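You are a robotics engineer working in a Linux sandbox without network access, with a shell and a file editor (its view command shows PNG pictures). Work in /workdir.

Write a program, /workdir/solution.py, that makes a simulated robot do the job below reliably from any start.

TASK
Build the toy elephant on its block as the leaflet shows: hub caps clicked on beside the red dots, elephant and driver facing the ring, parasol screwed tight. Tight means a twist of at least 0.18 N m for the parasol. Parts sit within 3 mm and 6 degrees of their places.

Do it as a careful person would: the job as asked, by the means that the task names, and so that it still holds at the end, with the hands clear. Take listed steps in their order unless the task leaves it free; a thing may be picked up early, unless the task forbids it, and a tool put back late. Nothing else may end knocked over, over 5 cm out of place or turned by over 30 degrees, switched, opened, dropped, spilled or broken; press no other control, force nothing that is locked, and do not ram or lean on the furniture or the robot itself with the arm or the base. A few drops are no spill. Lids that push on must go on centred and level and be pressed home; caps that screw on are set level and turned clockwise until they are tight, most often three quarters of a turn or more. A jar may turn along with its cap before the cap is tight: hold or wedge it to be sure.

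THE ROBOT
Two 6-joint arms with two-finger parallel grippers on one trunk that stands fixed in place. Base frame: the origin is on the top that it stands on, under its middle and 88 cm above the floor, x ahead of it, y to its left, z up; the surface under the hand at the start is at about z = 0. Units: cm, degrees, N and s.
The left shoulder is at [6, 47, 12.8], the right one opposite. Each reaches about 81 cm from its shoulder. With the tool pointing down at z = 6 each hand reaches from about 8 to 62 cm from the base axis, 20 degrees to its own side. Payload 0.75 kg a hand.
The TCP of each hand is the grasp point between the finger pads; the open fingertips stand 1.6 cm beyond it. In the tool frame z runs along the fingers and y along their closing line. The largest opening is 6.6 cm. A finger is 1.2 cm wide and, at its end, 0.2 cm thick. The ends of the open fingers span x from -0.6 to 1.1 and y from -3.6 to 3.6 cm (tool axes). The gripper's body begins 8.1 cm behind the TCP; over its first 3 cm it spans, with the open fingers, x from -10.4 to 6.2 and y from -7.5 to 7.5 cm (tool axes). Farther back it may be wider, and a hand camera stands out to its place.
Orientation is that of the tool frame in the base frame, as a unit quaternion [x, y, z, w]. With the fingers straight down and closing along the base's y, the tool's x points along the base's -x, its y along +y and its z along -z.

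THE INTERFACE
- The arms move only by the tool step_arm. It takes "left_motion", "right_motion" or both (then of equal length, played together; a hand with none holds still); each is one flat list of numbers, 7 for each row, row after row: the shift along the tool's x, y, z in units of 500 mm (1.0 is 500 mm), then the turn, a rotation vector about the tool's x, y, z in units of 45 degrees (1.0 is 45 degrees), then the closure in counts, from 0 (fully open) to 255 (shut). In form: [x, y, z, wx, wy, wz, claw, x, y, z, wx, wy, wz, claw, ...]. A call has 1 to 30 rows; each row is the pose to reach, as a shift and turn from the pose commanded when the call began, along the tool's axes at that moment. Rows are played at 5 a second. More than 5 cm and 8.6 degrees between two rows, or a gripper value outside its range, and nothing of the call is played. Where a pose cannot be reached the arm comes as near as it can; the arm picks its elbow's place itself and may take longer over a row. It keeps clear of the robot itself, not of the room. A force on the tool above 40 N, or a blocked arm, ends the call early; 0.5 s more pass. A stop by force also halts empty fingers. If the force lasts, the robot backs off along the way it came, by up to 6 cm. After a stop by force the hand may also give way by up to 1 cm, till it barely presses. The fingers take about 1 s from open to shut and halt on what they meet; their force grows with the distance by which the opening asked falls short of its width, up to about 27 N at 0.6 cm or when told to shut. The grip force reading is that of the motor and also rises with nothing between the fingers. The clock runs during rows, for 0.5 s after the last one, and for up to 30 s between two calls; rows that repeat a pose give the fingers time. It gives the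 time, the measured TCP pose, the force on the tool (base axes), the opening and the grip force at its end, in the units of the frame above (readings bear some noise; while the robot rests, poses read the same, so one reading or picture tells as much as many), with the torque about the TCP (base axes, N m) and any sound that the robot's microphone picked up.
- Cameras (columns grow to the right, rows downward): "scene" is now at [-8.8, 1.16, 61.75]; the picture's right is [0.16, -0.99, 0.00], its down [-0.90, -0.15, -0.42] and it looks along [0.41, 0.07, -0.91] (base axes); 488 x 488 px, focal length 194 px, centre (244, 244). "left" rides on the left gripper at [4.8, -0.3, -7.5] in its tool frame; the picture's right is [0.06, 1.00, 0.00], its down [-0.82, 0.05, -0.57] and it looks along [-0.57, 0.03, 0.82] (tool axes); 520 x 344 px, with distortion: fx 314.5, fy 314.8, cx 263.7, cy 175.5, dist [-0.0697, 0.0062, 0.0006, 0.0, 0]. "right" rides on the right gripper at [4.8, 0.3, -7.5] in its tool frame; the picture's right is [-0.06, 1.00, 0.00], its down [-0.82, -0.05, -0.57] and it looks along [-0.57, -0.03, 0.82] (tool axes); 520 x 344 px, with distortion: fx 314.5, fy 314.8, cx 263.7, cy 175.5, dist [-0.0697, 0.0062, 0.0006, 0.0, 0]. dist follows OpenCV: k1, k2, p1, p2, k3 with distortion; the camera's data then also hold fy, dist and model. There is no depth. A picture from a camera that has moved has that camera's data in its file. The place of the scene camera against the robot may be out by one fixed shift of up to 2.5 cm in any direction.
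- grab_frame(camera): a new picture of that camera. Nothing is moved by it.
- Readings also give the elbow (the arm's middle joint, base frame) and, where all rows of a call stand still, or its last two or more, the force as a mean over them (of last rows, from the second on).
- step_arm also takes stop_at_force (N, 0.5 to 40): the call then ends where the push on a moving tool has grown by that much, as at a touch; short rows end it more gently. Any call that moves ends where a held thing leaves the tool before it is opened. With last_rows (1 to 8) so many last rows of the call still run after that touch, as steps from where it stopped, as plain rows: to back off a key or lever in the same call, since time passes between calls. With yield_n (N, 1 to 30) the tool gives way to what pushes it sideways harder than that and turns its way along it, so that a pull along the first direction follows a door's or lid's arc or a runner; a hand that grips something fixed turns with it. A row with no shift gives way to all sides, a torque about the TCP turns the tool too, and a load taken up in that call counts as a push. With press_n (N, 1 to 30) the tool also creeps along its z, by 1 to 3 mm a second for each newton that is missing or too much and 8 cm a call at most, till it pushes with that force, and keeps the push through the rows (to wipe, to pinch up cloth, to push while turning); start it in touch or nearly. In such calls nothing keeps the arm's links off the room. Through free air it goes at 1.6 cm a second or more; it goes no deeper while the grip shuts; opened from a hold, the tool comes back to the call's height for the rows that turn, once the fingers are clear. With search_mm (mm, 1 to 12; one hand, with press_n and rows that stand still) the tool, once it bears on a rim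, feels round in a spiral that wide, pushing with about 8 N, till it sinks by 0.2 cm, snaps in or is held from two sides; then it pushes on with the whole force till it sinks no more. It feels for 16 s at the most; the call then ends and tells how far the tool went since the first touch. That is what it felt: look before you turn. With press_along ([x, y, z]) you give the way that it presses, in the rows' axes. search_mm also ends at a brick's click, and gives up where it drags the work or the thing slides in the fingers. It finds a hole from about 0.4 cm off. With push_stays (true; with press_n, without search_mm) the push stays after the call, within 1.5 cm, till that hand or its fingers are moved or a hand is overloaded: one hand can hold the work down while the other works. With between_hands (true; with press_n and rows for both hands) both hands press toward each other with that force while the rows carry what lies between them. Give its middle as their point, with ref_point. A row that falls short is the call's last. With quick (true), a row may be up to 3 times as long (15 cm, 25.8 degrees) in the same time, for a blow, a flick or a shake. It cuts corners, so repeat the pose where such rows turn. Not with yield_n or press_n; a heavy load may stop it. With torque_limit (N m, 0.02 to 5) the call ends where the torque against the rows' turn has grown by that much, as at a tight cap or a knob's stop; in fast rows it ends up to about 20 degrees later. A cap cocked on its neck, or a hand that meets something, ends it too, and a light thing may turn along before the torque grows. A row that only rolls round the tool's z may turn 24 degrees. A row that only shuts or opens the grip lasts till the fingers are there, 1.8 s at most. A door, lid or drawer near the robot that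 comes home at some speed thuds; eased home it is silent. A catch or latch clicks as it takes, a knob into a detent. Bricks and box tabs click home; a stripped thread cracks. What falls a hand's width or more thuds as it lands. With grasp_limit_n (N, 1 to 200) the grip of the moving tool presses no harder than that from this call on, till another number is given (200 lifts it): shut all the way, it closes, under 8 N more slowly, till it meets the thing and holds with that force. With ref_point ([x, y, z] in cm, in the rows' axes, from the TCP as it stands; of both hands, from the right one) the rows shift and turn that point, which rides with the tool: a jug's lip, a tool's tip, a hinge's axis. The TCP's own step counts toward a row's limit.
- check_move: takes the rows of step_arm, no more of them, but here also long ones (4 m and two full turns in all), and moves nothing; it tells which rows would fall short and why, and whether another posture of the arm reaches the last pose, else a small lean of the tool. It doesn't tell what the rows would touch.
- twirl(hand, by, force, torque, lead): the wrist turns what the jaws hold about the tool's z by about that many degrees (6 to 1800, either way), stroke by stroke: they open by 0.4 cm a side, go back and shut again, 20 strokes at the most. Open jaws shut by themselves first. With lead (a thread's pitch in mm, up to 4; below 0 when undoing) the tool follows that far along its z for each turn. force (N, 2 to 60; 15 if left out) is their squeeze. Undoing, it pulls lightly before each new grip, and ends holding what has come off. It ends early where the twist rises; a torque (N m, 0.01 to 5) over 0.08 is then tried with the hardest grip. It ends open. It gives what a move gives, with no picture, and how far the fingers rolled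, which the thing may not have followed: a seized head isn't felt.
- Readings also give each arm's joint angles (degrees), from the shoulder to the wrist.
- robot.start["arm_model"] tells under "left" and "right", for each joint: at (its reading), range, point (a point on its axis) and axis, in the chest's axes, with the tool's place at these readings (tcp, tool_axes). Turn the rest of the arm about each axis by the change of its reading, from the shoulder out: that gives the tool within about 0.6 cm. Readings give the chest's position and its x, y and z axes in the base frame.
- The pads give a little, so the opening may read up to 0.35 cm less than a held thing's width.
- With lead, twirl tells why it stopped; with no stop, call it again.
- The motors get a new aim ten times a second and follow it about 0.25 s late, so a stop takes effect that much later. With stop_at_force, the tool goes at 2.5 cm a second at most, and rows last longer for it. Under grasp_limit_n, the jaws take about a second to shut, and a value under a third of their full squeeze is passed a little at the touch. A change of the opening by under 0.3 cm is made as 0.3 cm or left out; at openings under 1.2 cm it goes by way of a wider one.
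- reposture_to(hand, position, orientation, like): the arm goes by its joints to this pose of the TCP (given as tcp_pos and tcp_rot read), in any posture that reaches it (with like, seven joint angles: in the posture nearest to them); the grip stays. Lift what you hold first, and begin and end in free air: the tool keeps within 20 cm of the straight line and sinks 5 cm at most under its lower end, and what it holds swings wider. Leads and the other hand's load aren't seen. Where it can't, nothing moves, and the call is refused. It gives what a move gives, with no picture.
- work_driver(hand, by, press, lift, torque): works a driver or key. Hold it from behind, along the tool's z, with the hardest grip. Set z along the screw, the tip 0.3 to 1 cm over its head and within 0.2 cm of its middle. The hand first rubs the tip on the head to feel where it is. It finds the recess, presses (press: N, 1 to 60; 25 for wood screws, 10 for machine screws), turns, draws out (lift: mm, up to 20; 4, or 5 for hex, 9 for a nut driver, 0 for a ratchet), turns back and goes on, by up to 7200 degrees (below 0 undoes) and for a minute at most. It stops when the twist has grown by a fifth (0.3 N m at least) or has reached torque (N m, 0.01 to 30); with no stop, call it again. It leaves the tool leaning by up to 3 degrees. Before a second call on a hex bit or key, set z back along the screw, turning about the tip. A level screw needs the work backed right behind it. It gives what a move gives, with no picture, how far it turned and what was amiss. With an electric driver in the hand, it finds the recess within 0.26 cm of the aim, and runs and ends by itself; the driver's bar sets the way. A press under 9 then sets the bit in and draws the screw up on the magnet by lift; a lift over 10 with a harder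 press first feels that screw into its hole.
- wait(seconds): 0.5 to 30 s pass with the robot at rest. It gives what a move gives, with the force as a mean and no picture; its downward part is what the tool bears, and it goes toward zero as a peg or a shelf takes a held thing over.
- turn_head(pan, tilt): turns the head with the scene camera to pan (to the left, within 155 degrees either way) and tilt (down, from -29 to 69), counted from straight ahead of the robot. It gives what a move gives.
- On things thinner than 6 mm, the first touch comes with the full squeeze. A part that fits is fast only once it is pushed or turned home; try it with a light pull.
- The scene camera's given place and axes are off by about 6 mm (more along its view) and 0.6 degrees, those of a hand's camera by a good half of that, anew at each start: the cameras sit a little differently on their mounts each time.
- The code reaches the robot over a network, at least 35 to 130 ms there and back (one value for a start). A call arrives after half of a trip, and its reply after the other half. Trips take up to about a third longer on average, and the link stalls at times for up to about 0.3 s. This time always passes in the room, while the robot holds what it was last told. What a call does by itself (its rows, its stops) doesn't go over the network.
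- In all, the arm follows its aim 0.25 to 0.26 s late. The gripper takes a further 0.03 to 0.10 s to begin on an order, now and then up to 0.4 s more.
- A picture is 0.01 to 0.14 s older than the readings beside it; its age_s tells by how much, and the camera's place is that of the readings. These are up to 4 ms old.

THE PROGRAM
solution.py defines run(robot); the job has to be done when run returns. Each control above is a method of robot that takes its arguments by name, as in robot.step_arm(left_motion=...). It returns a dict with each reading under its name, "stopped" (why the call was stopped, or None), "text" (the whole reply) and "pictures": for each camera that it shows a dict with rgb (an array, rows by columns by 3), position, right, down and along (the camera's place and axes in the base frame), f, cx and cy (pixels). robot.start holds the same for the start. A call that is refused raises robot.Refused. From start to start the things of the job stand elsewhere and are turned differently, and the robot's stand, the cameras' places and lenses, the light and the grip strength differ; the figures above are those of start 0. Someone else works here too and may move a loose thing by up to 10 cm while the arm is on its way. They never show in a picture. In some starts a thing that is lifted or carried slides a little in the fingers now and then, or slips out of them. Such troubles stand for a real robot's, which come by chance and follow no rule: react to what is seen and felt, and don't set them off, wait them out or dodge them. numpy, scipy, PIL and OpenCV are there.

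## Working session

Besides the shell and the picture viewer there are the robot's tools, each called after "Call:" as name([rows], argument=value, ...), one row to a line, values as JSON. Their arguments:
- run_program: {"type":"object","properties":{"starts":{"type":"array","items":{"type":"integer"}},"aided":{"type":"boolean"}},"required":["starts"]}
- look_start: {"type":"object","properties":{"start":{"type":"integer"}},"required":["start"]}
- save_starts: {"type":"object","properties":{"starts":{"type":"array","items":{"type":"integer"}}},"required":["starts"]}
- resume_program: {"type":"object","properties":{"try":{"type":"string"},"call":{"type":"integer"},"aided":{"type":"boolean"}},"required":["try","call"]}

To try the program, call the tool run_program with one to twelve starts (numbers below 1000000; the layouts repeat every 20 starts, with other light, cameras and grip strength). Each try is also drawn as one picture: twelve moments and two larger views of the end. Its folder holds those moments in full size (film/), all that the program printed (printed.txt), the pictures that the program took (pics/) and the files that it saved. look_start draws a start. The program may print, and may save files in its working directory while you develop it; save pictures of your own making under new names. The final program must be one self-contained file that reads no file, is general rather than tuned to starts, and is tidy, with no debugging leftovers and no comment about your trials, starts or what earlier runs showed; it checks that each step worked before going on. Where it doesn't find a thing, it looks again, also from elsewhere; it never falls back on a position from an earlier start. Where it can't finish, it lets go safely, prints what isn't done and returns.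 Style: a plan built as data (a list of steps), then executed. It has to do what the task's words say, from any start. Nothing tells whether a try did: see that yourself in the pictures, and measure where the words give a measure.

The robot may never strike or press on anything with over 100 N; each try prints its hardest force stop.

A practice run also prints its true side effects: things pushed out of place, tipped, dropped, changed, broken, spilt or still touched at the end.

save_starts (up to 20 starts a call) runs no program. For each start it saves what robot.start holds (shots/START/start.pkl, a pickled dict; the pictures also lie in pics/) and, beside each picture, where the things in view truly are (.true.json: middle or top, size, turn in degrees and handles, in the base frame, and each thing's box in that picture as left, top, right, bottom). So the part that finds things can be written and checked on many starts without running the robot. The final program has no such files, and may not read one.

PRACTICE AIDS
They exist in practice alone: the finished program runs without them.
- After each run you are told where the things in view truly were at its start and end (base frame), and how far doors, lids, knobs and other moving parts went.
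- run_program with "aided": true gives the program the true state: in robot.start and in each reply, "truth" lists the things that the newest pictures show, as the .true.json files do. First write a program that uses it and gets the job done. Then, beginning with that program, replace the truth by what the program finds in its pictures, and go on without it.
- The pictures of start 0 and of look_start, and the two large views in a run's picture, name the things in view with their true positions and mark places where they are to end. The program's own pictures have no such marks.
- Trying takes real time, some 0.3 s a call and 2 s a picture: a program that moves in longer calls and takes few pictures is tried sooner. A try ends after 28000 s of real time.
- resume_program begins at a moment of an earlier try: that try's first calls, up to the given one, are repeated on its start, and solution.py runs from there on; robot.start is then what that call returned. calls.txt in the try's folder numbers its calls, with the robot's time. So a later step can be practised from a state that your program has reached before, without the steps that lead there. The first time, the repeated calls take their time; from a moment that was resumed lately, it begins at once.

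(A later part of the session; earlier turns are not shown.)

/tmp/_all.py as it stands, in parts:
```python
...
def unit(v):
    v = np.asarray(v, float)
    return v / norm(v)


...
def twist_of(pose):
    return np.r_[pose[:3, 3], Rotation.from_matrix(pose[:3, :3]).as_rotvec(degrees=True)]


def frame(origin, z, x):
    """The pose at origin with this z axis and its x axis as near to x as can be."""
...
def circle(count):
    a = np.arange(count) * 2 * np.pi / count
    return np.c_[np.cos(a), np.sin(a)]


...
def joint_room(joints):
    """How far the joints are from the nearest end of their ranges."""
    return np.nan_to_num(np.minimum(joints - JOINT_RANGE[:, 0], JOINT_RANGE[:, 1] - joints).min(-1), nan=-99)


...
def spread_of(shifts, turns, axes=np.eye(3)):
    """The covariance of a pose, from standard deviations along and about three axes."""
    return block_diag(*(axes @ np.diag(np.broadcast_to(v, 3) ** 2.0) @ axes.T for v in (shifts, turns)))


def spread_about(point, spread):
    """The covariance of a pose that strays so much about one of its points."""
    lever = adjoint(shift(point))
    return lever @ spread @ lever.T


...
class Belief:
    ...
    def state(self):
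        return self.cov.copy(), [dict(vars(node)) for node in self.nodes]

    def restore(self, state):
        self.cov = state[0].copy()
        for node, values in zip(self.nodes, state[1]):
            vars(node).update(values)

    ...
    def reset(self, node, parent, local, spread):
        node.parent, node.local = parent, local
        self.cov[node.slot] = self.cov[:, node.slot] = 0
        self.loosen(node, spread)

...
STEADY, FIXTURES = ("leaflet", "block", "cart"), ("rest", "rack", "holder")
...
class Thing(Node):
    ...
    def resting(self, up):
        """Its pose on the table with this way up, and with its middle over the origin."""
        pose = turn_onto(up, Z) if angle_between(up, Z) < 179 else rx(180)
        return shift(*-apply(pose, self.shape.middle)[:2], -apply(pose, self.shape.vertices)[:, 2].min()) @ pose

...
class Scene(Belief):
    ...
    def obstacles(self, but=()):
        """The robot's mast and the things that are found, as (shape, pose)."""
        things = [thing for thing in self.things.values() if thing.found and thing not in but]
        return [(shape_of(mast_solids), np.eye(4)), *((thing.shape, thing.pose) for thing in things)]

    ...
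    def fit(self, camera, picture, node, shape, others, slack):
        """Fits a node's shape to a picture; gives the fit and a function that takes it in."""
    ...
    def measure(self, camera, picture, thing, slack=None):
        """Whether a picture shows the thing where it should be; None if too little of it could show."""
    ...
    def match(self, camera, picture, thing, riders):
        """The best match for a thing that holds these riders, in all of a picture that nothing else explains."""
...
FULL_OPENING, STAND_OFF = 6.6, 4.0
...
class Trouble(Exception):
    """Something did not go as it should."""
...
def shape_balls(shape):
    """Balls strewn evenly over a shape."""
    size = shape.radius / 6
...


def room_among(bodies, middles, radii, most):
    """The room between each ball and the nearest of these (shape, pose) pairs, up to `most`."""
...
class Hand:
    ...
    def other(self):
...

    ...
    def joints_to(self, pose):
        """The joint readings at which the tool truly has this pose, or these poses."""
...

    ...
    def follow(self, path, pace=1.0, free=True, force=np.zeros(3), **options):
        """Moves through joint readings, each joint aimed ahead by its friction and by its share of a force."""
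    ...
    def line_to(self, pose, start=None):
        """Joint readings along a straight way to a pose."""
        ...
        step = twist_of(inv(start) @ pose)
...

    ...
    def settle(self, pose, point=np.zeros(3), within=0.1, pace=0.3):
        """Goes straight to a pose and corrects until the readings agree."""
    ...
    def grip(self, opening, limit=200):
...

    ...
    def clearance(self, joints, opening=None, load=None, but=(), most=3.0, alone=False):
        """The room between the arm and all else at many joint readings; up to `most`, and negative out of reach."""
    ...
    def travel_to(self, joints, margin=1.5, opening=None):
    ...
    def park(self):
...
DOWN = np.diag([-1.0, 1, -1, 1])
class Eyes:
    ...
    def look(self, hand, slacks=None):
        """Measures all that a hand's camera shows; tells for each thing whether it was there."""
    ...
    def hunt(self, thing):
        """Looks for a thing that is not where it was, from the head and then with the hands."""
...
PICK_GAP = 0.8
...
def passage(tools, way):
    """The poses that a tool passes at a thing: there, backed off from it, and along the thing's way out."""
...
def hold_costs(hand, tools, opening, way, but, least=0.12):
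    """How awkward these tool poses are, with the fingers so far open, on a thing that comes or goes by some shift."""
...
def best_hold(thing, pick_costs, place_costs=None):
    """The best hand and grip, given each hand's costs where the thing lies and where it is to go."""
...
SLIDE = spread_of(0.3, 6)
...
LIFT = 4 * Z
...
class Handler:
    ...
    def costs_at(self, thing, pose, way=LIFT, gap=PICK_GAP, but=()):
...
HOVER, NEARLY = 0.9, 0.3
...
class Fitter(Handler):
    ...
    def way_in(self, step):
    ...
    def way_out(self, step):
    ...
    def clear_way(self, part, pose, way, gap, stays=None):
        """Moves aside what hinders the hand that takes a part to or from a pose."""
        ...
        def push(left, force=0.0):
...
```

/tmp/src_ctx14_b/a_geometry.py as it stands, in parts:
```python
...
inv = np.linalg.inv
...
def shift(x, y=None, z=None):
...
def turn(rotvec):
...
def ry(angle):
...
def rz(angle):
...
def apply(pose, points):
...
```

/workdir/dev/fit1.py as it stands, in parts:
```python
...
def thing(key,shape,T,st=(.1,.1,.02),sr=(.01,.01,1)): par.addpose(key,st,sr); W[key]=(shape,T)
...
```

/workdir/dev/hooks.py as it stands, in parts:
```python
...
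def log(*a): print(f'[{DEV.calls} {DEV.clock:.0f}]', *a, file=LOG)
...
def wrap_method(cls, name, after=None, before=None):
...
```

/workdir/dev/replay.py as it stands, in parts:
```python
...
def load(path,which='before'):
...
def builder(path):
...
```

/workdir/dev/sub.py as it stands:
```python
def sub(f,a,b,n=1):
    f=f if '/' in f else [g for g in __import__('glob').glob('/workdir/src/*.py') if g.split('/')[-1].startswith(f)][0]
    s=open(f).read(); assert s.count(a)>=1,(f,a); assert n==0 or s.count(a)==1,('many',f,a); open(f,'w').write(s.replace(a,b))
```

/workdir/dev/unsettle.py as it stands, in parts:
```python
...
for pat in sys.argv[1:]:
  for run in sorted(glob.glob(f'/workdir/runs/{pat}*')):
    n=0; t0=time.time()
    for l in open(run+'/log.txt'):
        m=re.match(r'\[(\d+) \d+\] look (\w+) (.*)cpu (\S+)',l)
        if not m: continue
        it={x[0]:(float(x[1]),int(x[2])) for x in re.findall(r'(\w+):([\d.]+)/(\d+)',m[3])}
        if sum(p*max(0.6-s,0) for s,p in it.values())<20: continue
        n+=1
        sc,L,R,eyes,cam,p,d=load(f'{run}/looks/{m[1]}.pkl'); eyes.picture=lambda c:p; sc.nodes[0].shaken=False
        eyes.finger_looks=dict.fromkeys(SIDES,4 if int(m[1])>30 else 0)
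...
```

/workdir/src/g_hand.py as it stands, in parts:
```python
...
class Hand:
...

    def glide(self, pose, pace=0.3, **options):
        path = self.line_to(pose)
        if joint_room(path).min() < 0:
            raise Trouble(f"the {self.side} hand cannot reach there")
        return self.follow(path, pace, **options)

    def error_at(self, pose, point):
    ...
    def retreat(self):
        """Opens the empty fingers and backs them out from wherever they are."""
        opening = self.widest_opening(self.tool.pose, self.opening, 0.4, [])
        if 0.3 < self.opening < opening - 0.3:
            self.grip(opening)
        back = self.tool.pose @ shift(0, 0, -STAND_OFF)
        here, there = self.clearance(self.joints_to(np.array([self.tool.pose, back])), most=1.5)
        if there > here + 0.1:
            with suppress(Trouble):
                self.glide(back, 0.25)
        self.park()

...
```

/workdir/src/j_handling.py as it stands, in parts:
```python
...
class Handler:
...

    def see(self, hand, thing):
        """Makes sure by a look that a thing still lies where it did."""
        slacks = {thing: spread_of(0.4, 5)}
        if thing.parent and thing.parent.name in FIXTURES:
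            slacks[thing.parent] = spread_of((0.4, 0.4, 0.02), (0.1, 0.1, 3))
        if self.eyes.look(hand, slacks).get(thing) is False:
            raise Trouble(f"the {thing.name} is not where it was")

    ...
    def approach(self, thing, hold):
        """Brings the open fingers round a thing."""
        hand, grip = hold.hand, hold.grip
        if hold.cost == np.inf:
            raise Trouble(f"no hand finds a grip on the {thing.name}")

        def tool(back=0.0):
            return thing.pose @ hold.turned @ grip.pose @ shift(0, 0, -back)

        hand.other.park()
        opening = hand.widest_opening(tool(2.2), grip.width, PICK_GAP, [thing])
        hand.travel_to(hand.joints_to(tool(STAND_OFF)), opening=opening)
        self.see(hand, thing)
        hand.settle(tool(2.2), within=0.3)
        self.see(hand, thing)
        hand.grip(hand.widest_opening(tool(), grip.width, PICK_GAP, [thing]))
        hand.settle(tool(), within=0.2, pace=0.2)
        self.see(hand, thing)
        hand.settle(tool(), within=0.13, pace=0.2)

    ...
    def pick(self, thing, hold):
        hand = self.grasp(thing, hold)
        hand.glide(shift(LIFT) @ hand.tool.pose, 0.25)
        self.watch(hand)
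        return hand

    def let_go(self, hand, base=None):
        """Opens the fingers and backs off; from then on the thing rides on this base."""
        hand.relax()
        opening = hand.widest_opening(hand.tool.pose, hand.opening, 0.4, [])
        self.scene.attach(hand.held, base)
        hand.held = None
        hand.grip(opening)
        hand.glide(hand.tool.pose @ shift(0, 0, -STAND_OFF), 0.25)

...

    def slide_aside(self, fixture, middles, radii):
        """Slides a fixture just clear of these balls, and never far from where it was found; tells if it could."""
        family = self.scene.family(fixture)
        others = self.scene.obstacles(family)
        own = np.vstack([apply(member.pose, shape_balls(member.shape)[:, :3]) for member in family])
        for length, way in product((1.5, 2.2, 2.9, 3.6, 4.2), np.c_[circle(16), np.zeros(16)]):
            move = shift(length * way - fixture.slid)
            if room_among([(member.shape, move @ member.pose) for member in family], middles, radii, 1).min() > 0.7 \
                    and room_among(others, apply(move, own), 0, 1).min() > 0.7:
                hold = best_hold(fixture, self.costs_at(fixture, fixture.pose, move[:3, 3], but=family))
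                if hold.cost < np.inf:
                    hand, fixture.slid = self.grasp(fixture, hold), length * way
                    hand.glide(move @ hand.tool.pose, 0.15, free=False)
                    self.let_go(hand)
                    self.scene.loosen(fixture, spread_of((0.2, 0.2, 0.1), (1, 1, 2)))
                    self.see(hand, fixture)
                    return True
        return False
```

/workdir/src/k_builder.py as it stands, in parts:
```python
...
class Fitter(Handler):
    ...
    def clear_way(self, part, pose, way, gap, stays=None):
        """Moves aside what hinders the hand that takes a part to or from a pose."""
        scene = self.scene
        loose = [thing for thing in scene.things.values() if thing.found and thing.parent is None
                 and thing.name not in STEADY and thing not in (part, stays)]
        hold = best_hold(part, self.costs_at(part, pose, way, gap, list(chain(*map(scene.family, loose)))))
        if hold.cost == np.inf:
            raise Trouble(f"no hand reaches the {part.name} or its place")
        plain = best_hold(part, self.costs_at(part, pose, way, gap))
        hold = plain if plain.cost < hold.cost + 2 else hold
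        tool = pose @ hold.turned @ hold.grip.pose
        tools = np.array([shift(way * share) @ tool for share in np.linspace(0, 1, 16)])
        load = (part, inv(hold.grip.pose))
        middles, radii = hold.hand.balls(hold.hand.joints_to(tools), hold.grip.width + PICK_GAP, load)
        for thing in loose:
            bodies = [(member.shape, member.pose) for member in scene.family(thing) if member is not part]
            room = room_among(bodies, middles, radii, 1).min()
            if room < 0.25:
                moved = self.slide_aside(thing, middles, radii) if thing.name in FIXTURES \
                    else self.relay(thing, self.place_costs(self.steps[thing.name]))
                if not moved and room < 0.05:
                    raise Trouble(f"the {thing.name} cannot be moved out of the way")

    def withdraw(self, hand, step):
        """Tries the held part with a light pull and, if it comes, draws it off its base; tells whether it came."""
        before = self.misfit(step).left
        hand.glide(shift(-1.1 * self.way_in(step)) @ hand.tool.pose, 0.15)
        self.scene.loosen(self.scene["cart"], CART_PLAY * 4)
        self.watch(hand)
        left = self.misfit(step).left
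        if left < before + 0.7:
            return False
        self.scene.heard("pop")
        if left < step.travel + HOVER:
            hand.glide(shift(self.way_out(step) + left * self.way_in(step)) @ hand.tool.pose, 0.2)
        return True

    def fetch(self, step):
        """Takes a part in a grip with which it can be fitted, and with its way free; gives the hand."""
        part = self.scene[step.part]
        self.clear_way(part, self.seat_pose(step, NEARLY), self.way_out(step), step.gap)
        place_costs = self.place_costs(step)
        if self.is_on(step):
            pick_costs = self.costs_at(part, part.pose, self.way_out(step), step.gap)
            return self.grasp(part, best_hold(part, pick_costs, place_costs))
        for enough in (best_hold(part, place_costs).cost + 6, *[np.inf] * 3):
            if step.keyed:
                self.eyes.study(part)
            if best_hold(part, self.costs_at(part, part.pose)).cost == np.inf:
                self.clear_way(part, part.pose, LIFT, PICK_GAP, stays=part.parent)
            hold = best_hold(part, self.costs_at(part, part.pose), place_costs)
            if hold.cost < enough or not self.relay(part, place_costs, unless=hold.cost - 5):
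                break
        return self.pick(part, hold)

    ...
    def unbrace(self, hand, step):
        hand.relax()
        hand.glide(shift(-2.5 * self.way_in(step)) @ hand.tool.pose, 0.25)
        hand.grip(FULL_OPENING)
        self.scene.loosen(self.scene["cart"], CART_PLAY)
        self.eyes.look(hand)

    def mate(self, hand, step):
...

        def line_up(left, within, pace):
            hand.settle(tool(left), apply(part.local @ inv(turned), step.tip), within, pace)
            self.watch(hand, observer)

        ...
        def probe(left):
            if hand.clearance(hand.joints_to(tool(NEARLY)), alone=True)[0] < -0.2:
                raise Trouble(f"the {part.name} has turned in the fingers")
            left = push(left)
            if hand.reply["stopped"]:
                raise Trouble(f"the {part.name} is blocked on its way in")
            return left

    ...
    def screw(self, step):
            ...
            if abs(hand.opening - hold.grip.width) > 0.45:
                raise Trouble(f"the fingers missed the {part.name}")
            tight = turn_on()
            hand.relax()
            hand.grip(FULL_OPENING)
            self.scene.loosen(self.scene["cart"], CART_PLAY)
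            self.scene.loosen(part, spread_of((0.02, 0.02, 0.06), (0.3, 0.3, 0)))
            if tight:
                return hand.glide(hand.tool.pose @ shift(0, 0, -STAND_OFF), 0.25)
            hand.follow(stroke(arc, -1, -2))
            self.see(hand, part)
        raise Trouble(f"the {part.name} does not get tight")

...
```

View /tmp/a.png

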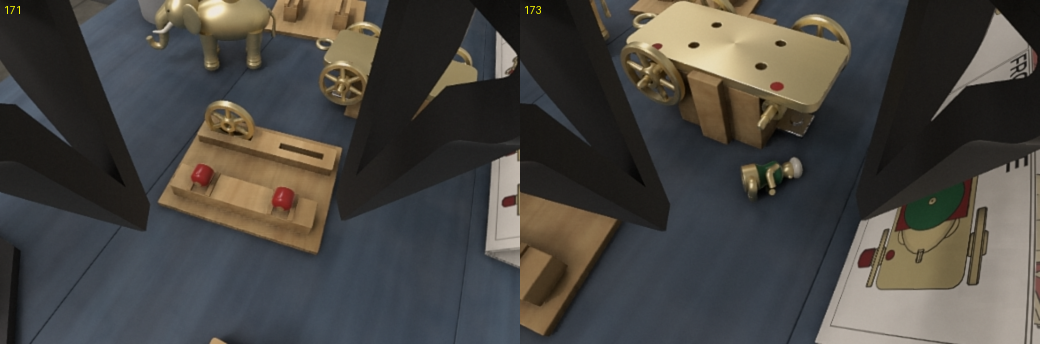

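```bash
cd /workdir; cat > /tmp/e6.py <<'EOF'
exec(open('/workdir/dev/sub.py').read())
sub('j_','''    def see(self, hand, thing):''','''    def pick_cost(self, thing, pose):
        return best_hold(thing, self.costs_at(thing, pose)).cost

    def see(self, hand, thing):''')
sub('j_','''    def slide_aside(self''','''    def plan_rakes(self, thing):
        """Ways to push a thing along the table with shut fingertips, as (cost, hand, tool's first pose, stroke)."""
        others, own = self.scene.obstacles([thing]), apply(thing.pose, shape_balls(thing.shape)[:, :3])
        turns = np.array([rz(aside) @ ry(lean) @ DOWN @ rz(spin) @ shift(-0.35, 0, -1.6) for aside, lean, spin
                          in product(range(0, 360, 30), range(5, 51, 15), range(0, 360, 45))])
        for way in np.c_[circle(16), np.zeros(16)]:
            rooms = [room_among(others, own + way * length, 0, 5).min() for length in range(5)]
            if min(rooms) > min(rooms[0], 0.4) - 0.1:
                offs = own - thing.middle
                behind = (offs[abs(offs @ np.cross(Z, way)) < 0.8] @ way).min() - 1.0
                tools, stroke = shift(*(thing.middle + way * behind)[:2], 0.5) @ turns, 4.7 * way
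                outcome = min(self.pick_cost(thing, shift(4 * way) @ thing.pose), 15) - rooms[-1]
                for hand in self.hands:
                    costs = hold_costs(hand, tools, 0, stroke, [thing]) + hold_costs(hand, tools, 0, 0 * way, [])
                    yield costs.min() / 2 + outcome, hand, tools[costs.argmin()], stroke

    def rake_out(self, thing):
        """Pushes a loose thing that no grip gets at into the open."""
        for _ in range(3):
            if thing.parent or self.pick_cost(thing, thing.pose) < np.inf:
                return
            cost, hand, tool, stroke = min(self.plan_rakes(thing), key=itemgetter(0), default=[np.inf] * 4)
            if cost == np.inf:
                return
            tool = inv(thing.pose) @ tool
            hand.other.park()
            hand.grip(0)
            hand.travel_to(hand.joints_to(thing.pose @ tool @ shift(0, 0, -STAND_OFF)))
            self.eyes.look(hand)
            hand.settle(thing.pose @ tool, within=0.2, pace=0.2)
            hand.glide(shift(stroke) @ thing.pose @ tool, 0.15)
            hand.back_off(shift(-0.15 * stroke) @ hand.tool.pose @ shift(0, 0, -STAND_OFF))
            thing.local = shift(0.7 * stroke) @ thing.pose
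            self.eyes.hunt(thing)

    def slide_aside(self''')
sub('j_','''        hand.grip(opening)
        hand.glide(hand.tool.pose @ shift(0, 0, -STAND_OFF), 0.25)''','''        hand.grip(opening)
        hand.back_off(hand.tool.pose @ shift(0, 0, -STAND_OFF))''')
sub('j_','''        hand.glide(shift(LIFT) @ hand.tool.pose, 0.25)''','''        hand.back_off(shift(LIFT) @ hand.tool.pose)''')
sub('g_','''    def glide(self, pose, pace=0.3, **options):
        path = self.line_to(pose)
        if joint_room(path).min() < 0:
            raise Trouble(f"the {self.side} hand cannot reach there")
        return self.follow(path, pace, **options)
''','''    def reaches(self, pose):
        return joint_room(self.line_to(pose)).min() > min(joint_room(self.joints) - 0.5, 0)

    def glide(self, pose, pace=0.3, **options):
        if not self.reaches(pose):
            raise Trouble(f"the {self.side} hand cannot reach there")
        return self.follow(self.line_to(pose), pace, **options)

    def back_off(self, pose, pace=0.25):
        """Glides out to a pose, with the least lean that brings it within reach."""
        leans = (pose @ turn((*way * angle, 0)) for angle in (0, 2, 4, 7, 12) for way in circle(8))
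        self.glide(next(filter(self.reaches, leans), pose), pace)
''')
sub('g_','''                self.glide(back, 0.25)''','''                self.back_off(back)''')
sub('k_','''        hand.glide(shift(-1.1 * self.way_in(step)) @ hand.tool.pose, 0.15)''','''        hand.back_off(shift(-1.1 * self.way_in(step)) @ hand.tool.pose, 0.15)''')
sub('k_','''            hand.glide(shift(self.way_out(step) + left * self.way_in(step)) @ hand.tool.pose, 0.2)''','''            hand.back_off(shift(self.way_out(step) + left * self.way_in(step)) @ hand.tool.pose, 0.2)''')
sub('k_','''        hand.glide(shift(-2.5 * self.way_in(step)) @ hand.tool.pose, 0.25)''','''        hand.back_off(shift(-2.5 * self.way_in(step)) @ hand.tool.pose)''')
sub('k_','''                return hand.glide(hand.tool.pose @ shift(0, 0, -STAND_OFF), 0.25)''','''                return hand.back_off(hand.tool.pose @ shift(0, 0, -STAND_OFF))''')
sub('k_','''        if hold.cost == np.inf:
            raise Trouble(f"no hand reaches the {part.name} or its place")
''','''        if hold.cost == np.inf:
            return
''')
sub('k_','''            if room < 0.25:
                moved''','''            if room < 0.05 and thing.name not in FIXTURES:
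                self.rake_out(thing)
            if room < 0.25:
                moved''')
sub('k_','''            if best_hold(part, self.costs_at(part, part.pose)).cost == np.inf:
                self.clear_way(part, part.pose, LIFT, PICK_GAP, stays=part.parent)
''','''            if self.pick_cost(part, part.pose) == np.inf:
                self.clear_way(part, part.pose, LIFT, PICK_GAP, stays=part.parent)
                self.rake_out(part)
''')
sub('k_','''        def line_up(left, within, pace):
            hand.settle(''','''        def check_grip():
            joints = hand.joints_to(passage(tool(NEARLY), self.way_out(step)))
            if hand.clearance(joints[0], alone=True)[0] < -0.2 or joint_room(joints[2:]).min() < 0:
                raise Trouble(f"the {part.name} has turned in the fingers")

        def line_up(left, within, pace):
            check_grip()
            hand.settle(''')
sub('k_','''            if hand.clearance(hand.joints_to(tool(NEARLY)), alone=True)[0] < -0.2:
                raise Trouble(f"the {part.name} has turned in the fingers")
            left = push(left)''','''            check_grip()
            left = push(left)''')
EOF
python3 /tmp/e6.py; sed -n 1,40p src/a_geometry.py; awk 'length>120' src/*
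```

```text
import heapq
from collections import Counter, namedtuple
from contextlib import suppress
from functools import cached_property, lru_cache
from itertools import chain, islice, product
from operator import attrgetter

import cv2
import numpy as np
from scipy.linalg import block_diag
from scipy.spatial import cKDTree
from scipy.spatial.transform import Rotation

# ---------------------------------------------------------------- geometry
# Lengths are in cm and angles in degrees. A pose is a 4 x 4 matrix.

X, Y, Z = np.eye(3)
inv = np.linalg.inv
norm = np.linalg.norm


def unit(v):
    v = np.asarray(v, float)
    return v / norm(v)


def shift(x, y=None, z=None):
    pose = np.eye(4)
    pose[:3, 3] = x if y is None else (x, y, z)
    return pose


def turn(rotvec):
    pose = np.eye(4)
    pose[:3, :3] = cv2.Rodrigues(np.radians(np.asarray(rotvec, float)))[0]
    return pose


def rx(angle):
    return turn(X * angle)
```

```bash
cd /workdir; cat > /tmp/e7.py <<'EOF'
exec(open('/workdir/dev/sub.py').read())
sub('a_','from operator import attrgetter','from operator import attrgetter, itemgetter')
sub('j_','''                    costs = hold_costs(hand, tools, 0, stroke, [thing]) + hold_costs(hand, tools, 0, 0 * way, [])
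''','''                    costs = hold_costs(hand, tools, 0, 0 * way, [])
                    costs += hold_costs(hand, shift(stroke) @ tools, 0, -stroke, [thing])
''')
EOF
python3 /tmp/e7.py; cat > /tmp/q2.py <<'EOF'
exec(open('/workdir/dev/replay.py').read())
def show(b,th):
    t=time.time(); print(th.name,th.middle,'pick',b.pick_cost(th,th.pose)); P=sorted(b.plan_rakes(th),key=itemgetter(0)); print('%.0fs'%(time.time()-t),len(P))
    for c,h,T,s in P[:4]: print('  %.1f'%c,h.side,'tip',apply(T,(0.35,0,1.6)),'z',T[:3,2],'stroke',s)
b=builder('/workdir/runs/056_start132/states/6.pkl'); show(b,b.scene['driver'])
b=builder('/workdir/runs/054_start118/states/4.pkl'); th=b.scene['front wheel']; b.scene.reset(th,None,frame(np.array([25.14,-2.55,1.75]),unit([0.06,-0.6,-0.8]),X),SLIDE); th.found=True; show(b,th)
b=builder('/workdir/runs/056_start132/states/6.pkl'); th=b.scene['rear cap']
for p in ((31,-12.2),(34,-7),(42,-7),(8,-2),(45,10)):
    b.scene.reset(th,None,shift(*p,0)@rz(20)@th.resting(X),SLIDE); show(b,th)
EOF
python3 /tmp/q2.py
```

```text
driver [ 38.2  -12.22   0.97] pick inf
8s 22
  9.8 right tip [ 40.32 -10.11   0.5 ] z [ 0.    0.57 -0.82] stroke [-3.32 -3.32  0.  ]
  14.1 right tip [ 36.08 -14.34   0.5 ] z [ 0.    0.34 -0.94] stroke [3.32 3.32 0.  ]
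  14.2 right tip [ 40.84 -11.13   0.5 ] z [ 0.    0.57 -0.82] stroke [-4.34 -1.8   0.  ]
  14.5 right tip [ 37.05 -15.     0.5 ] z [ 0.    0.57 -0.82] stroke [1.8  4.34 0.  ]
front wheel [25.14 -2.55  1.75] pick 1.3353822617824767
9s 14
  inf left tip [21.77 -2.55  0.5 ] z [-0.09  0.   -1.  ] stroke [4.7 0.  0. ]
  inf right tip [21.77 -2.55  0.5 ] z [-0.09  0.   -1.  ] stroke [4.7 0.  0. ]
  inf left tip [22.02 -3.84  0.5 ] z [-0.09  0.   -1.  ] stroke [4.34 1.8  0.  ]
  inf right tip [22.02 -3.84  0.5 ] z [-0.09  0.   -1.  ] stroke [4.34 1.8  0.  ]
rear cap [ 31.  -12.2   0.8] pick 4.249554359909332
4s 10
  2.4 right tip [ 29.3 -11.5   0.5] z [ 0.    0.57 -0.82] stroke [ 4.34 -1.8   0.  ]
  4.2 right tip [ 32.65 -11.52   0.5 ] z [-0.29  0.5  -0.82] stroke [-4.34 -1.8   0.  ]
  14.9 right tip [ 32.97 -12.2    0.5 ] z [-0.29  0.5  -0.82] stroke [-4.7  0.   0. ]
  inf left tip [ 32.97 -12.2    0.5 ] z [-0.09  0.   -1.  ] stroke [-4.7  0.   0. ]
rear cap [34.  -7.   0.8] pick inf
31s 32
  inf left tip [32.19 -7.    0.5 ] z [-0.09  0.   -1.  ] stroke [4.7 0.  0. ]
  inf right tip [32.19 -7.    0.5 ] z [-0.09  0.   -1.  ] stroke [4.7 0.  0. ]
  inf left tip [32.36 -7.68  0.5 ] z [-0.09  0.   -1.  ] stroke [4.34 1.8  0.  ]
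  inf right tip [32.36 -7.68  0.5 ] z [-0.09  0.   -1.  ] stroke [4.34 1.8  0.  ]
rear cap [42.  -7.   0.8] pick inf
4s 14
  inf left tip [42.   -8.84  0.5 ] z [-0.09  0.   -1.  ] stroke [0.  4.7 0. ]
  inf right tip [42.   -8.84  0.5 ] z [-0.09  0.   -1.  ] stroke [0.  4.7 0. ]
  inf left tip [42.7  -8.68  0.5 ] z [-0.09  0.   -1.  ] stroke [-1.8   4.34  0.  ]
  inf right tip [42.7  -8.68  0.5 ] z [-0.09  0.   -1.  ] stroke [-1.8   4.34  0.  ]
rear cap [ 8.  -2.   0.8] pick inf
3s 24
  inf left tip [ 6.19 -2.    0.5 ] z [-0.09  0.   -1.  ] stroke [4.7 0.  0. ]
  inf right tip [ 6.19 -2.    0.5 ] z [-0.09  0.   -1.  ] stroke [4.7 0.  0. ]
  inf left tip [ 6.36 -2.68  0.5 ] z [-0.09  0.   -1.  ] stroke [4.34 1.8  0.  ]
  inf right tip [ 6.36 -2.68  0.5 ] z [-0.09  0.   -1.  ] stroke [4.34 1.8  0.  ]
rear cap [45.  10.   0.8] pick inf
6s 32
  inf left tip [43.19 10.    0.5 ] z [-0.09  0.   -1.  ] stroke [4.7 0.  0. ]
  inf right tip [43.19 10.    0.5 ] z [-0.09  0.   -1.  ] stroke [4.7 0.  0. ]
  inf left tip [43.36  9.32  0.5 ] z [-0.09  0.   -1.  ] stroke [4.34 1.8  0.  ]
  inf right tip [43.36  9.32  0.5 ] z [-0.09  0.   -1.  ] stroke [4.34 1.8  0.  ]
```

```bash
cd /workdir; grep -c "def rake_out" src/j_handling.py; cat >> dev/x_job.py <<'EOF'
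wrap_method(Handler, 'rake_out', lambda self, r, b, thing: log('RAKED', thing.name, thing.middle), lambda self, thing: log('RAKE', thing.name, thing.middle))
wrap_method(Eyes, 'rummage', lambda self, r, b, thing, place: log('RUMMAGE', thing.name, place, r, thing.middle))
EOF
python3 dev/mk.py 4 resume=056_start132:5
```

```text
1
2708 lines
resume 056_start132 call 173
```

Call:
resume_program(try="056_start132", call=173)

```text
start 132: the program ran to its end; ended at 403 s after 17 calls; force stops 0; side effects: none; picture: runs/057_start132/film.png
truly, at the start (base frame, cm): wheeled axle middle [18.1, 4.7, 3.0], turned 100.0 degrees; spoked wheel middle [20.3, -19.2, 3.0], turned 8.0 degrees; wheeled axle middle [24.8, 5.9, 3.0], turned 100.0 degrees; spoked wheel middle [27.0, -18.2, 3.0], turned 8.0 degrees; brass elephant middle [38.2, 14.7, 5.0], turned 0.0 degrees; red saddle middle [29.8, 27.5, 1.7], turned -1.0 degrees; round seat middle [38.0, 33.8, 1.0], turned 3.0 degrees; elephant driver middle [34.7, -14.1, 2.0], turned -12.0 degrees; red hub cap middle [21.2, -25.3, 3.0], turned 8.0 degrees; red hub cap middle [27.9, -24.4, 3.0], turned 8.0 degrees; parasol middle [30.9, -37.8, 4.4], turned -88.0 degrees; toy cart middle [31.8, -7.0, 4.7], turned -90.0 degrees; wheel rack middle [24.2, -21.6, 1.2], turned -82.0 degrees; axle rest middle [21.4, 5.5, 1.6], turned -80.0 degrees; toy elephant leaflet middle [53.7, 0.9, 13.3], turned -90.0 degrees; parasol block middle [30.9, -37.8, 1.0], turned -88.0 degrees
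truly, at the end (base frame, cm): wheeled axle middle [28.2, -7.5, 4.3], turned 0.0 degrees; spoked wheel middle [20.3, -19.2, 3.0], turned 8.0 degrees; wheeled axle middle [37.0, -7.3, 4.3], turned -91.0 degrees; spoked wheel middle [28.2, -10.8, 4.2], turned 1.0 degrees; brass elephant middle [12.1, -8.8, 5.0], turned -61.0 degrees; red saddle middle [29.8, 27.5, 1.7], turned -1.0 degrees; round seat middle [38.0, 33.8, 1.0], turned 3.0 degrees; elephant driver middle [34.8, -15.4, 0.8], turned -121.0 degrees; red hub cap middle [21.2, -25.3, 3.0], turned 8.0 degrees; red hub cap middle [27.9, -24.4, 3.0], turned 8.0 degrees; parasol middle [30.9, -37.8, 4.4], turned -88.0 degrees; wheel rack middle [24.2, -21.6, 1.2], turned -82.0 degrees; toy cart middle [31.8, -7.1, 4.7], turned -91.0 degrees; parasol block middle [30.9, -37.8, 1.0], turned -88.0 degrees; axle rest middle [19.8, 7.1, 1.6], turned -80.0 degrees; toy elephant leaflet middle [53.7, 0.9, 13.3], turned -90.0 degrees
p), step.gap)
    ~~~~~~~~~~~~~~^^^^^^^^^^^^^^^^^^^^^^^^^^^^^^^^^^^^^^^^^^^^^^^^^^^^^^^^^^^^^^^^^^
  File "solution.py", line 2139, in clear_way
    else self.relay(thing, self.place_costs(self.steps[thing.name]))
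                                            ~~~~~~~~~~^^^^^^^^^^^^
KeyError: 'driver'
```

```bash
cd /workdir; grep -v headfit runs/057_start132/log.txt | cut -c1-170 | grep -v "^ \|Trace" | tail -26; for s in 133 134 135 137 138; do echo == $s; grep -B3 -A22 "TROUBLE" runs/056_start$s/log.txt | grep "STEP\|TROUBLE\|HUNT\|CONFIRM.*False\|search\|REPLY\|PICK" | cut -c1-130; done; python3 dev/chk.py 056 | cut -c1-200
```

```text
[175 351] STATE 0
[176 357] move right rows/pace 1.0 err [-0.08 -0.06 -0.1 ] at [ 28.08 -47.42  30.18] F [-3.7  0.5 -8.2] op 6.55
[178 363] move right rows/pace 1.0 err [0.06 0.15 0.09] at [ 28.95 -31.26  16.17] F [5.1 3.5 3.6] op 6.55
[179 363] look right rack:0.64/580 cart:0.69/90 elephant:0.61/231 block:0.60/16? front_axle:0.70/44 rear_axle:0.82/19? rear_wheel:0.62/125 front_wheel:0.63/147 driver:0.0
[179 363] CONFIRM rack True
[179 363] STEP rear wheel
[179 363] RAKE driver [ 38.21 -12.22   0.97]
[180 375] grip right 0.00 -> 0.0 20.5
[181 378] move right rows/pace 1.0 err [-0.08 -0.1  -0.04] at [ 40.01 -13.2    5.19] F [-4.8 -3.7 -1.6] op 0.00
[182 378] look right cart:0.56/48 rear_axle:0.00/0? block:0.00/2? rest:0.71/16? front_axle:0.00/7? driver:0.50/198 front_wheel:0.00/0? cpu 1.0
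[183 383] move right rows/pace 0.2 err [ 0.08 -0.13 -0.1 ] at [ 40.14 -10.89   1.8 ] F [-0.7 -1.4 -2. ] op 0.00
[184 386] move right rows/pace 0.15 err [-0.07  0.14 -0.11] at [ 36.66 -13.95   1.78] F [-2.   0.3 -1.5] op 0.00
[185 389] move right rows/pace 0.25 err [-0.09  0.1  -0.04] at [ 37.13 -15.63   5.03] F [ 3.7  3.1 -2. ] op 0.00
[185 389] HUNT driver
[186 396] move right rows/pace 1.0 err [ 0.01 -0.04  0.02] at [ 28.19 -47.41  30.32] F [1.5 0.4 1. ] op 0.00
[187 396] search scene driver True [ 35.12 -15.31   1.08] up [-0.71  0.71 -0.  ] share 0.71
[188 400] move right rows/pace 1.0 err [-0.04  0.04 -0.01] at [ 30.1  -19.17   9.56] F [ 1.3  0.6 -0.1] op 0.00
[189 402] grip right 6.60 -> 6.55 0.1
[190 402] look right cart:0.72/227 block:0.67/167 front_axle:0.74/20? rear_axle:0.73/83 rack:0.71/360 front_wheel:0.53/54 driver:0.53/149 cpu 0.3
[190 402] CONFIRM driver True
[190 402] RAKED driver [ 34.91 -15.21   1.09]
KeyError: 'driver'

== 133
[430 917] PICK seat left cost 1.3 lean -20 z [-0.32  0.12 -0.94]
[433 932] TROUBLE the seat is not where it was
[438 949] search left seat False
[438 949] CONFIRM seat False
[438 949] HUNT seat
[440 955] search scene seat True [ 6.86 27.71  0.98] up [-0.  0.  1.] share 0.76
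[443 965] STEP seat
[443 965] PICK seat left cost 2.0 lean -40 z [-0.55  0.33 -0.77]
== 134
[312 592] PICK elephant left cost 0.8 lean -20 z [-0.17  0.29 -0.94]
[314 597] TROUBLE the elephant is not where it was
[318 611] search left elephant True [16.34 15.38  4.93] up [-0.  0.  1.] share 0.60
[319 611] STEP elephant
[319 611] PICK elephant left cost 0.8 lean -20 z [-0.16  0.3  -0.94]
== 135
[39 85] REPLY step_arm stopped in row 10 (left hand): the held thing left the tool; the commanded pose is now the measured one {'s
[41 86] TROUBLE the front axle has left the fingers
[46 101] search left front axle False
[46 101] STEP front axle
[46 101] PICK front axle left cost 2.1 lean -120 z [-0.49 -0.31 -0.81]
[50 112] TROUBLE the front axle is not where it was
[57 134] search left front axle True [24.08 25.06  4.77] up [-0.02  0.    1.  ] share 0.70
[58 134] STEP front axle
[58 134] PICK front axle left cost 6.6 lean -70 z [-0.82 -0.46 -0.33]
[145 329] REPLY step_arm stopped in row 7 (left hand): the held thing left the tool; the commanded pose is now the measured one {'
[147 330] TROUBLE the rear axle has left the fingers
[153 347] STEP rear axle
[153 347] PICK rear axle left cost 1.8 lean -110 z [-0.16 -0.32 -0.94]
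== 137
[142 286] REPLY step_arm stopped in row 7 (right hand): the held thing left the tool; the commanded pose is now the measured one {
[144 288] TROUBLE the rear wheel has left the fingers
[151 305] STEP rear wheel
[151 305] PICK rear wheel right cost 3.3 lean 90 z [-0.17  0.05 -0.98]
== 138
[155 311] REPLY step_arm stopped in row 10 (right hand): the held thing left the tool; the commanded pose is now the measured one 
[157 313] TROUBLE the rear wheel has left the fingers
[163 329] STEP rear wheel
[163 329] PICK rear wheel right cost 2.5 lean 80 z [-0.02  0.2  -0.98]
056_start130 twist [] 0 worst [None, None, None] ['265:snap', '325:snap', '367:the right hand cannot reach there', '367:the right hand cannot reach there', '367:the right hand cannot reach there', '36
056_start131 twist [0.58, 0.64, 0.73] 68 worst [(0.19, 'front wheel'), (0.11, 'elephant'), (3.61, 'saddle')] ['243:snap', '303:snap']
056_start132 twist [] 0 worst [None, None, None] ['164:stopped in row 10 (right hand): the held thing', '166:the driver has left the fingers', '173:the driver cannot be moved out of the way', '177:the
056_start133 twist [0.25, 0.37, 0.57] 61 worst [(0.11, 'front wheel'), (0.11, 'rear wheel'), (2.98, 'driver')] ['259:snap', '311:snap', '433:the seat is not where it was']
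056_start134 twist [0.37, 0.34, 0.58] 64 worst [(0.12, 'rear wheel'), (0.14, 'saddle'), (1.5, 'saddle')] ['245:snap', '300:snap', '314:the elephant is not where it was']
056_start135 twist [0.15, 0.33, 0.6] 57 worst [(0.09, 'rear wheel'), (0.13, 'rear wheel'), (1.85, 'saddle')] ['39:stopped in row 10 (left hand): the held thing ', '41:the front axle has left the finge
056_start136 twist [0.17, 0.38, 0.42] 61 worst [(0.14, 'front axle'), (0.17, 'saddle'), (1.55, 'elephant')] ['235:snap', '317:snap']
056_start137 twist [0.28, 0.38, 0.49] 61 worst [(0.16, 'front wheel'), (0.14, 'seat'), (2.31, 'saddle')] ['142:stopped in row 7 (right hand): the held thing ', '144:the rear wheel has left the fingers
056_start138 twist [0.09, 0.22, 0.47] 60 worst [(0.14, 'front wheel'), (0.12, 'seat'), (1.38, 'saddle')] ['155:stopped in row 10 (right hand): the held thing', '157:the rear wheel has left the fingers
056_start139 twist [0.29, 0.35, 0.49] 61 worst [(0.14, 'front wheel'), (0.11, 'rear wheel'), (2.0, 'saddle')] ['237:snap', '289:snap']
```

```bash
cd /workdir; ls runs/056_start137/film/; python3 -c "
from PIL import Image
im=Image.open('runs/056_start137/film.png'); print(im.size)"
```

```text
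00_0s.png
01_64s.png
02_112s.png
03_179s.png
04_282s.png
05_442s.png
06_591s.png
07_739s.png
08_877s.png
09_1000s.png
10_1240s.png
11_1487s.png
(1280, 1000)
```

View /workdir/runs/056_start137/film.png

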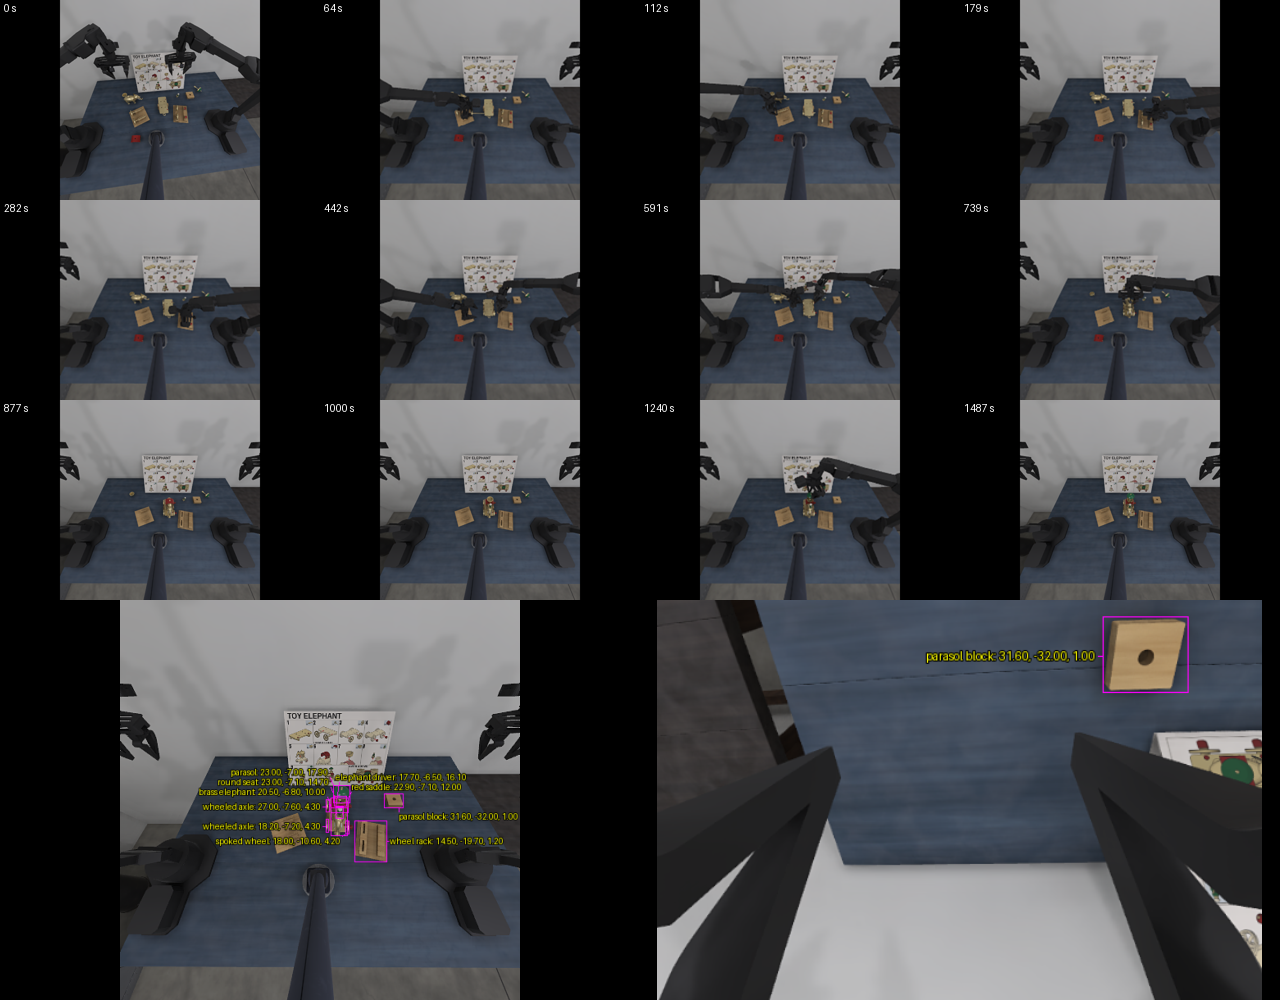

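```bash
cd /workdir; sed -n 535,556p runs/054_start119/log.txt | cut -c1-210; echo; grep -B14 "TROUBLE the left hand cannot reach" runs/054_start116/log.txt | cut -c1-170; echo; grep -B50 "TROUBLE the rear axle does not go" runs/054_start122/log.txt | grep "tip left\|TROUBLE" | cut -c1-120
```

```text
[383 751] STEP rear cap
[383 751] PICK rear cap right cost 1.6 lean 50 z [-0.3   0.56 -0.77]
[384 754] grip right 3.40 -> 3.39 0.0
[385 761] move right rows/pace 1.0 err [ 0.19 -0.02  0.01] at [13.66 -2.81  5.13] F [-0.6 -1.  -2.2] op 3.39
[386 761] look right rest:0.75/182 rear_cap:0.74/99 seat:0.00/0? cpu 0.1
[387 764] move right rows/pace 0.3 err [-0.12 -0.03 -0.09] at [12.82 -1.81  3.66] F [-0.9  0.4 -1.5] op 3.39
[388 764] look right rest:0.74/179 rear_cap:0.75/111 seat:0.00/0? cpu 0.0
[389 765] grip right 2.80 -> 2.77 0.0
[390 768] move right rows/pace 0.2 err [-0.04 -0.15 -0.12] at [12.25 -0.7   1.92] F [-2.3 -6.9 -2.3] op 2.77
[391 770] move right rows/pace 0.2 err [-0.05 -0.1  -0.05] at [12.24 -0.66  2.  ] F [-0.9 -2.3 -0.2] op 2.77
[392 770] look right rest:0.71/171 rear_cap:0.74/125 seat:0.00/0? cpu 0.1
[393 772] move right rows/pace 0.2 err [ 0.01  0.01 -0.03] at [12.3  -0.54  2.01] F [-0.1 -0.1 -1.4] op 2.77
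[394 774] grip right 0.00 -> 1.48 25.0
[395 777] move right rows/pace 0.25 err [-0.02  0.06  0.08] at [12.28 -0.46  6.09] F [ 4.   9.3 -0.2] op 1.48
[396 777] look right rest:0.67/185 rear_cap:0.69/113 seat:0.61/13? cpu 0.1
[397 780] REPLY step_arm stopped in row 9 (right hand): the held thing left the tool; the commanded pose is now the measured one {'heard': 'thud', 'stopped in row 9 (right hand)': 'the held thing left the tool;
[399 782] move right rows/pace 0.75 err [-12.44   2.89   6.31] at [19.28 -6.77 13.32] F [-2.6 -2.8 -2.2] op 0.00
[399 782] TROUBLE the right hand was stopped on its way
[399 782] STATE 8
[400 788] move right rows/pace 1.0 err [-0.01 -0.01 -0.02] at [ 27.17 -46.86  30.51] F [ 4.3 -2.   4.3] op 0.00
[401 788] headfit rest 0.64/157
[401 788] headfit rack 0.73/219

[349 659] move left rows/pace 0.25 err [-0.07  0.13 -0.66] at [13.57  2.52 10.01] F [-0.5 -0.1 -7.1] op 4.91
[350 659] look left elephant:0.55/482 cpu 0.2
[352 672] move left rows/pace 0.75 err [-0.14 -0.07 -0.65] at [36.9  -2.64 14.  ] F [  5.7 -10.1  -1.3] op 4.91
[353 672] look left elephant:0.27/498! cart:0.00/6? block:0.00/11? front_axle:0.57/24? rear_axle:0.69/44 rest:0.67/87 rack:0.70/80 front_wheel:0.00/0? rear_wheel:0.38/19?
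[353 672]     tip left 2.27 aside [-0.37 -0.06  0.  ] rot [0.86 0.92 0.28]
[354 676] move left rows/pace 0.3 err [-0.08 -0.1  -0.05] at [36.99 -2.64 13.  ] F [  7.4 -15.8   2.2] op 4.91
[355 676] look left elephant:0.25/513! cart:0.24/24? block:0.69/22? front_axle:0.49/50 rear_axle:0.67/76 rest:0.46/73 front_wheel:0.00/0? rack:0.61/82 rear_wheel:0.38/20?
[355 676]     tip left 1.23 aside [-0.22 -0.23  0.  ] rot [ 0.03  0.25 -0.15]
[356 680] move left rows/pace 0.15 err [-0.14 -0.    0.44] at [36.93 -2.54 13.  ] F [  6.1 -13.3   4.6] op 4.91
[357 682] move left rows/pace 0.15 err [ 0.02 -0.07  0.41] at [37.1  -2.61 12.97] F [-6.6 14.  -6.4] op 4.91
[358 684] move left rows/pace 0.15 err [0.14 0.05 0.36] at [37.22 -2.49 12.92] F [ 0.4 -0.8 -0.4] op 4.91
[359 686] move left rows/pace 0.15 err [0.13 0.04 0.37] at [37.21 -2.5  12.92] F [-3.9 11.3 -4.2] op 4.91
[360 686] look left elephant:0.55/520 cart:0.69/12? block:0.00/10? front_axle:0.60/40 rear_axle:0.68/72 rest:0.47/58 front_wheel:0.00/4? rear_wheel:0.00/9? rack:0.56/96 d
[360 686]     tip left 1.31 aside [ 1.53 -0.16 -0.  ] rot [ -0.53 -14.83   0.23]
[360 686] TROUBLE the left hand cannot reach there

[84 158]     tip left 8.26 aside [-0.  -0.  -0.1] rot [ 0.45  0.26 -0.18]
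[86 160]     tip left 8.31 aside [-0.13  0.   -0.16] rot [0.51 0.32 0.1 ]
[88 162]     tip left 8.30 aside [-0.01 -0.   -0.24] rot [ 0.32 -0.33 -0.13]
[90 164]     tip left 8.30 aside [ 0.01 -0.   -0.26] rot [ 0.39 -0.27 -0.13]
[93 168]     tip left 8.71 aside [ 0.04 -0.    0.03] rot [-0.01 -0.07 -0.02]
[95 171]     tip left 8.31 aside [ 0.1  -0.   -0.09] rot [ 0.15 -0.52 -0.37]
[97 173]     tip left 8.28 aside [ 0.04 -0.   -0.11] rot [ 0.23 -0.03  0.02]
[99 175]     tip left 8.27 aside [ 0.14 -0.   -0.09] rot [ 0.33  0.01 -0.54]
[101 177]     tip left 8.27 aside [ 0.18 -0.   -0.06] rot [ 0.55 -0.07 -0.33]
[103 179]     tip left 8.28 aside [ 0.11 -0.   -0.02] rot [0.56 0.37 0.09]
[105 181]     tip left 8.31 aside [ 0.02 -0.    0.05] rot [0.55 0.36 0.52]
[107 183]     tip left 8.31 aside [-0.1   0.    0.06] rot [0.46 0.17 0.53]
[109 185]     tip left 8.32 aside [-0.11  0.    0.05] rot [ 0.25 -0.13  0.29]
[111 188]     tip left 8.31 aside [-0.12  0.   -0.06] rot [ 0.   -0.27  0.05]
[113 190]     tip left 8.27 aside [-0.09  0.   -0.18] rot [ 0.03 -0.27 -0.27]
[115 192]     tip left 8.24 aside [ 0.1  -0.   -0.31] rot [ 0.12 -0.3  -0.39]
[117 194]     tip left 8.23 aside [ 0.19 -0.01 -0.31] rot [ 0.35 -0.18 -0.4 ]
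[117 194] TROUBLE the rear axle does not go in
```

```bash
cd /workdir; cat > dev/heldmiss.py <<'EOF'
exec(open('/workdir/dev/replay.py').read())
import re
for pat in sys.argv[1:]:
  for run in sorted(glob.glob(f'/workdir/runs/{pat}*')):
    for l in open(run+'/log.txt'):
        m=re.match(r'\[(\d+) \d+\] look (\w+) (.*)cpu (\S+)',l)
        if not m: continue
        it={x[0].replace('_',' '):(float(x[1]),int(x[2])) for x in re.findall(r'(\w+):([\d.]+)/(\d+)',m[3])}
        if not any(s<0.46 and p>60 for s,p in it.values()): continue
        d=pickle.load(open(f'{run}/looks/{m[1]}.pkl','rb'))
        if not any(it.get(k,(1,0))[0]<0.46 and it[k][1]>60 for k in d['slacks']): continue
        sc,L,R,eyes,cam,p,d=load(f'{run}/looks/{m[1]}.pkl'); h=sc.hands[d['side']]; th=h.held
        if not th or it.get(th.name,(1,0))[0]>=0.46: continue
        out=[]; pads=apply(inv(th.local),(0.3,0,1)); st=sc.state(); l0=th.local
        for sl in (spread_about(pads,SLIDE), spread_about(pads,6*SLIDE), spread_about(pads,spread_of((0.4,0.15,0.4),(4,15,4),th.local[:3,:3].T))):
            sc.restore(st); ok=sc.measure(cam,p,th,sl); out.append('%.2f%s rot %s'%(th.fit.share,' ' if ok else '!',twist_of(th.local@inv(l0))[3:].round()))
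        print(run[14:],m[1],th.name,it[th.name],*out,sep=' | ',flush=True)
EOF
(timeout 500 python3 dev/heldmiss.py 054 052 > /tmp/o1.txt 2>&1 & timeout 500 python3 dev/heldmiss.py 056 053 > /tmp/o2.txt 2>&1; wait); cat /tmp/o1.txt /tmp/o2.txt | cut -c1-200 | head -70
```

```text
054_start116 | 39 | front axle | (0.43, 455) | 0.43  rot [ 0. -0.  0.] | 0.43  rot [ 0. -0.  0.] | 0.43  rot [ 0. -0.  0.]
054_start116 | 353 | elephant | (0.27, 498) | 0.27! rot [ 0.  0. -0.] | 0.25! rot [ 0.  0. -0.] | 0.57  rot [-0. 20. -0.]
054_start116 | 355 | elephant | (0.25, 513) | 0.25! rot [ 0. -0. -0.] | 0.18! rot [ 0. -0. -0.] | 0.57  rot [-0. 19. -0.]
054_start117 | 90 | elephant | (0.45, 395) | 0.45  rot [-1. -5. -0.] | 0.56  rot [-0. -7. -1.] | 0.56  rot [-0. -7. -1.]
054_start118 | 126 | rear axle | (0.44, 273) | 0.44  rot [-0.  5. -0.] | 0.44  rot [ 0.  5. -0.] | 0.44  rot [ 0.  5. -0.]
054_start118 | 129 | rear axle | (0.37, 269) | 0.37! rot [-0. -0. -0.] | 0.37! rot [-0. -0. -0.] | 0.37! rot [-0. -0. -0.]
053_start108 | 40 | front axle | (0.45, 420) | 0.45  rot [-0. -0.  0.] | 0.45  rot [-0. -0.  0.] | 0.45  rot [-0. -0.  0.]
```

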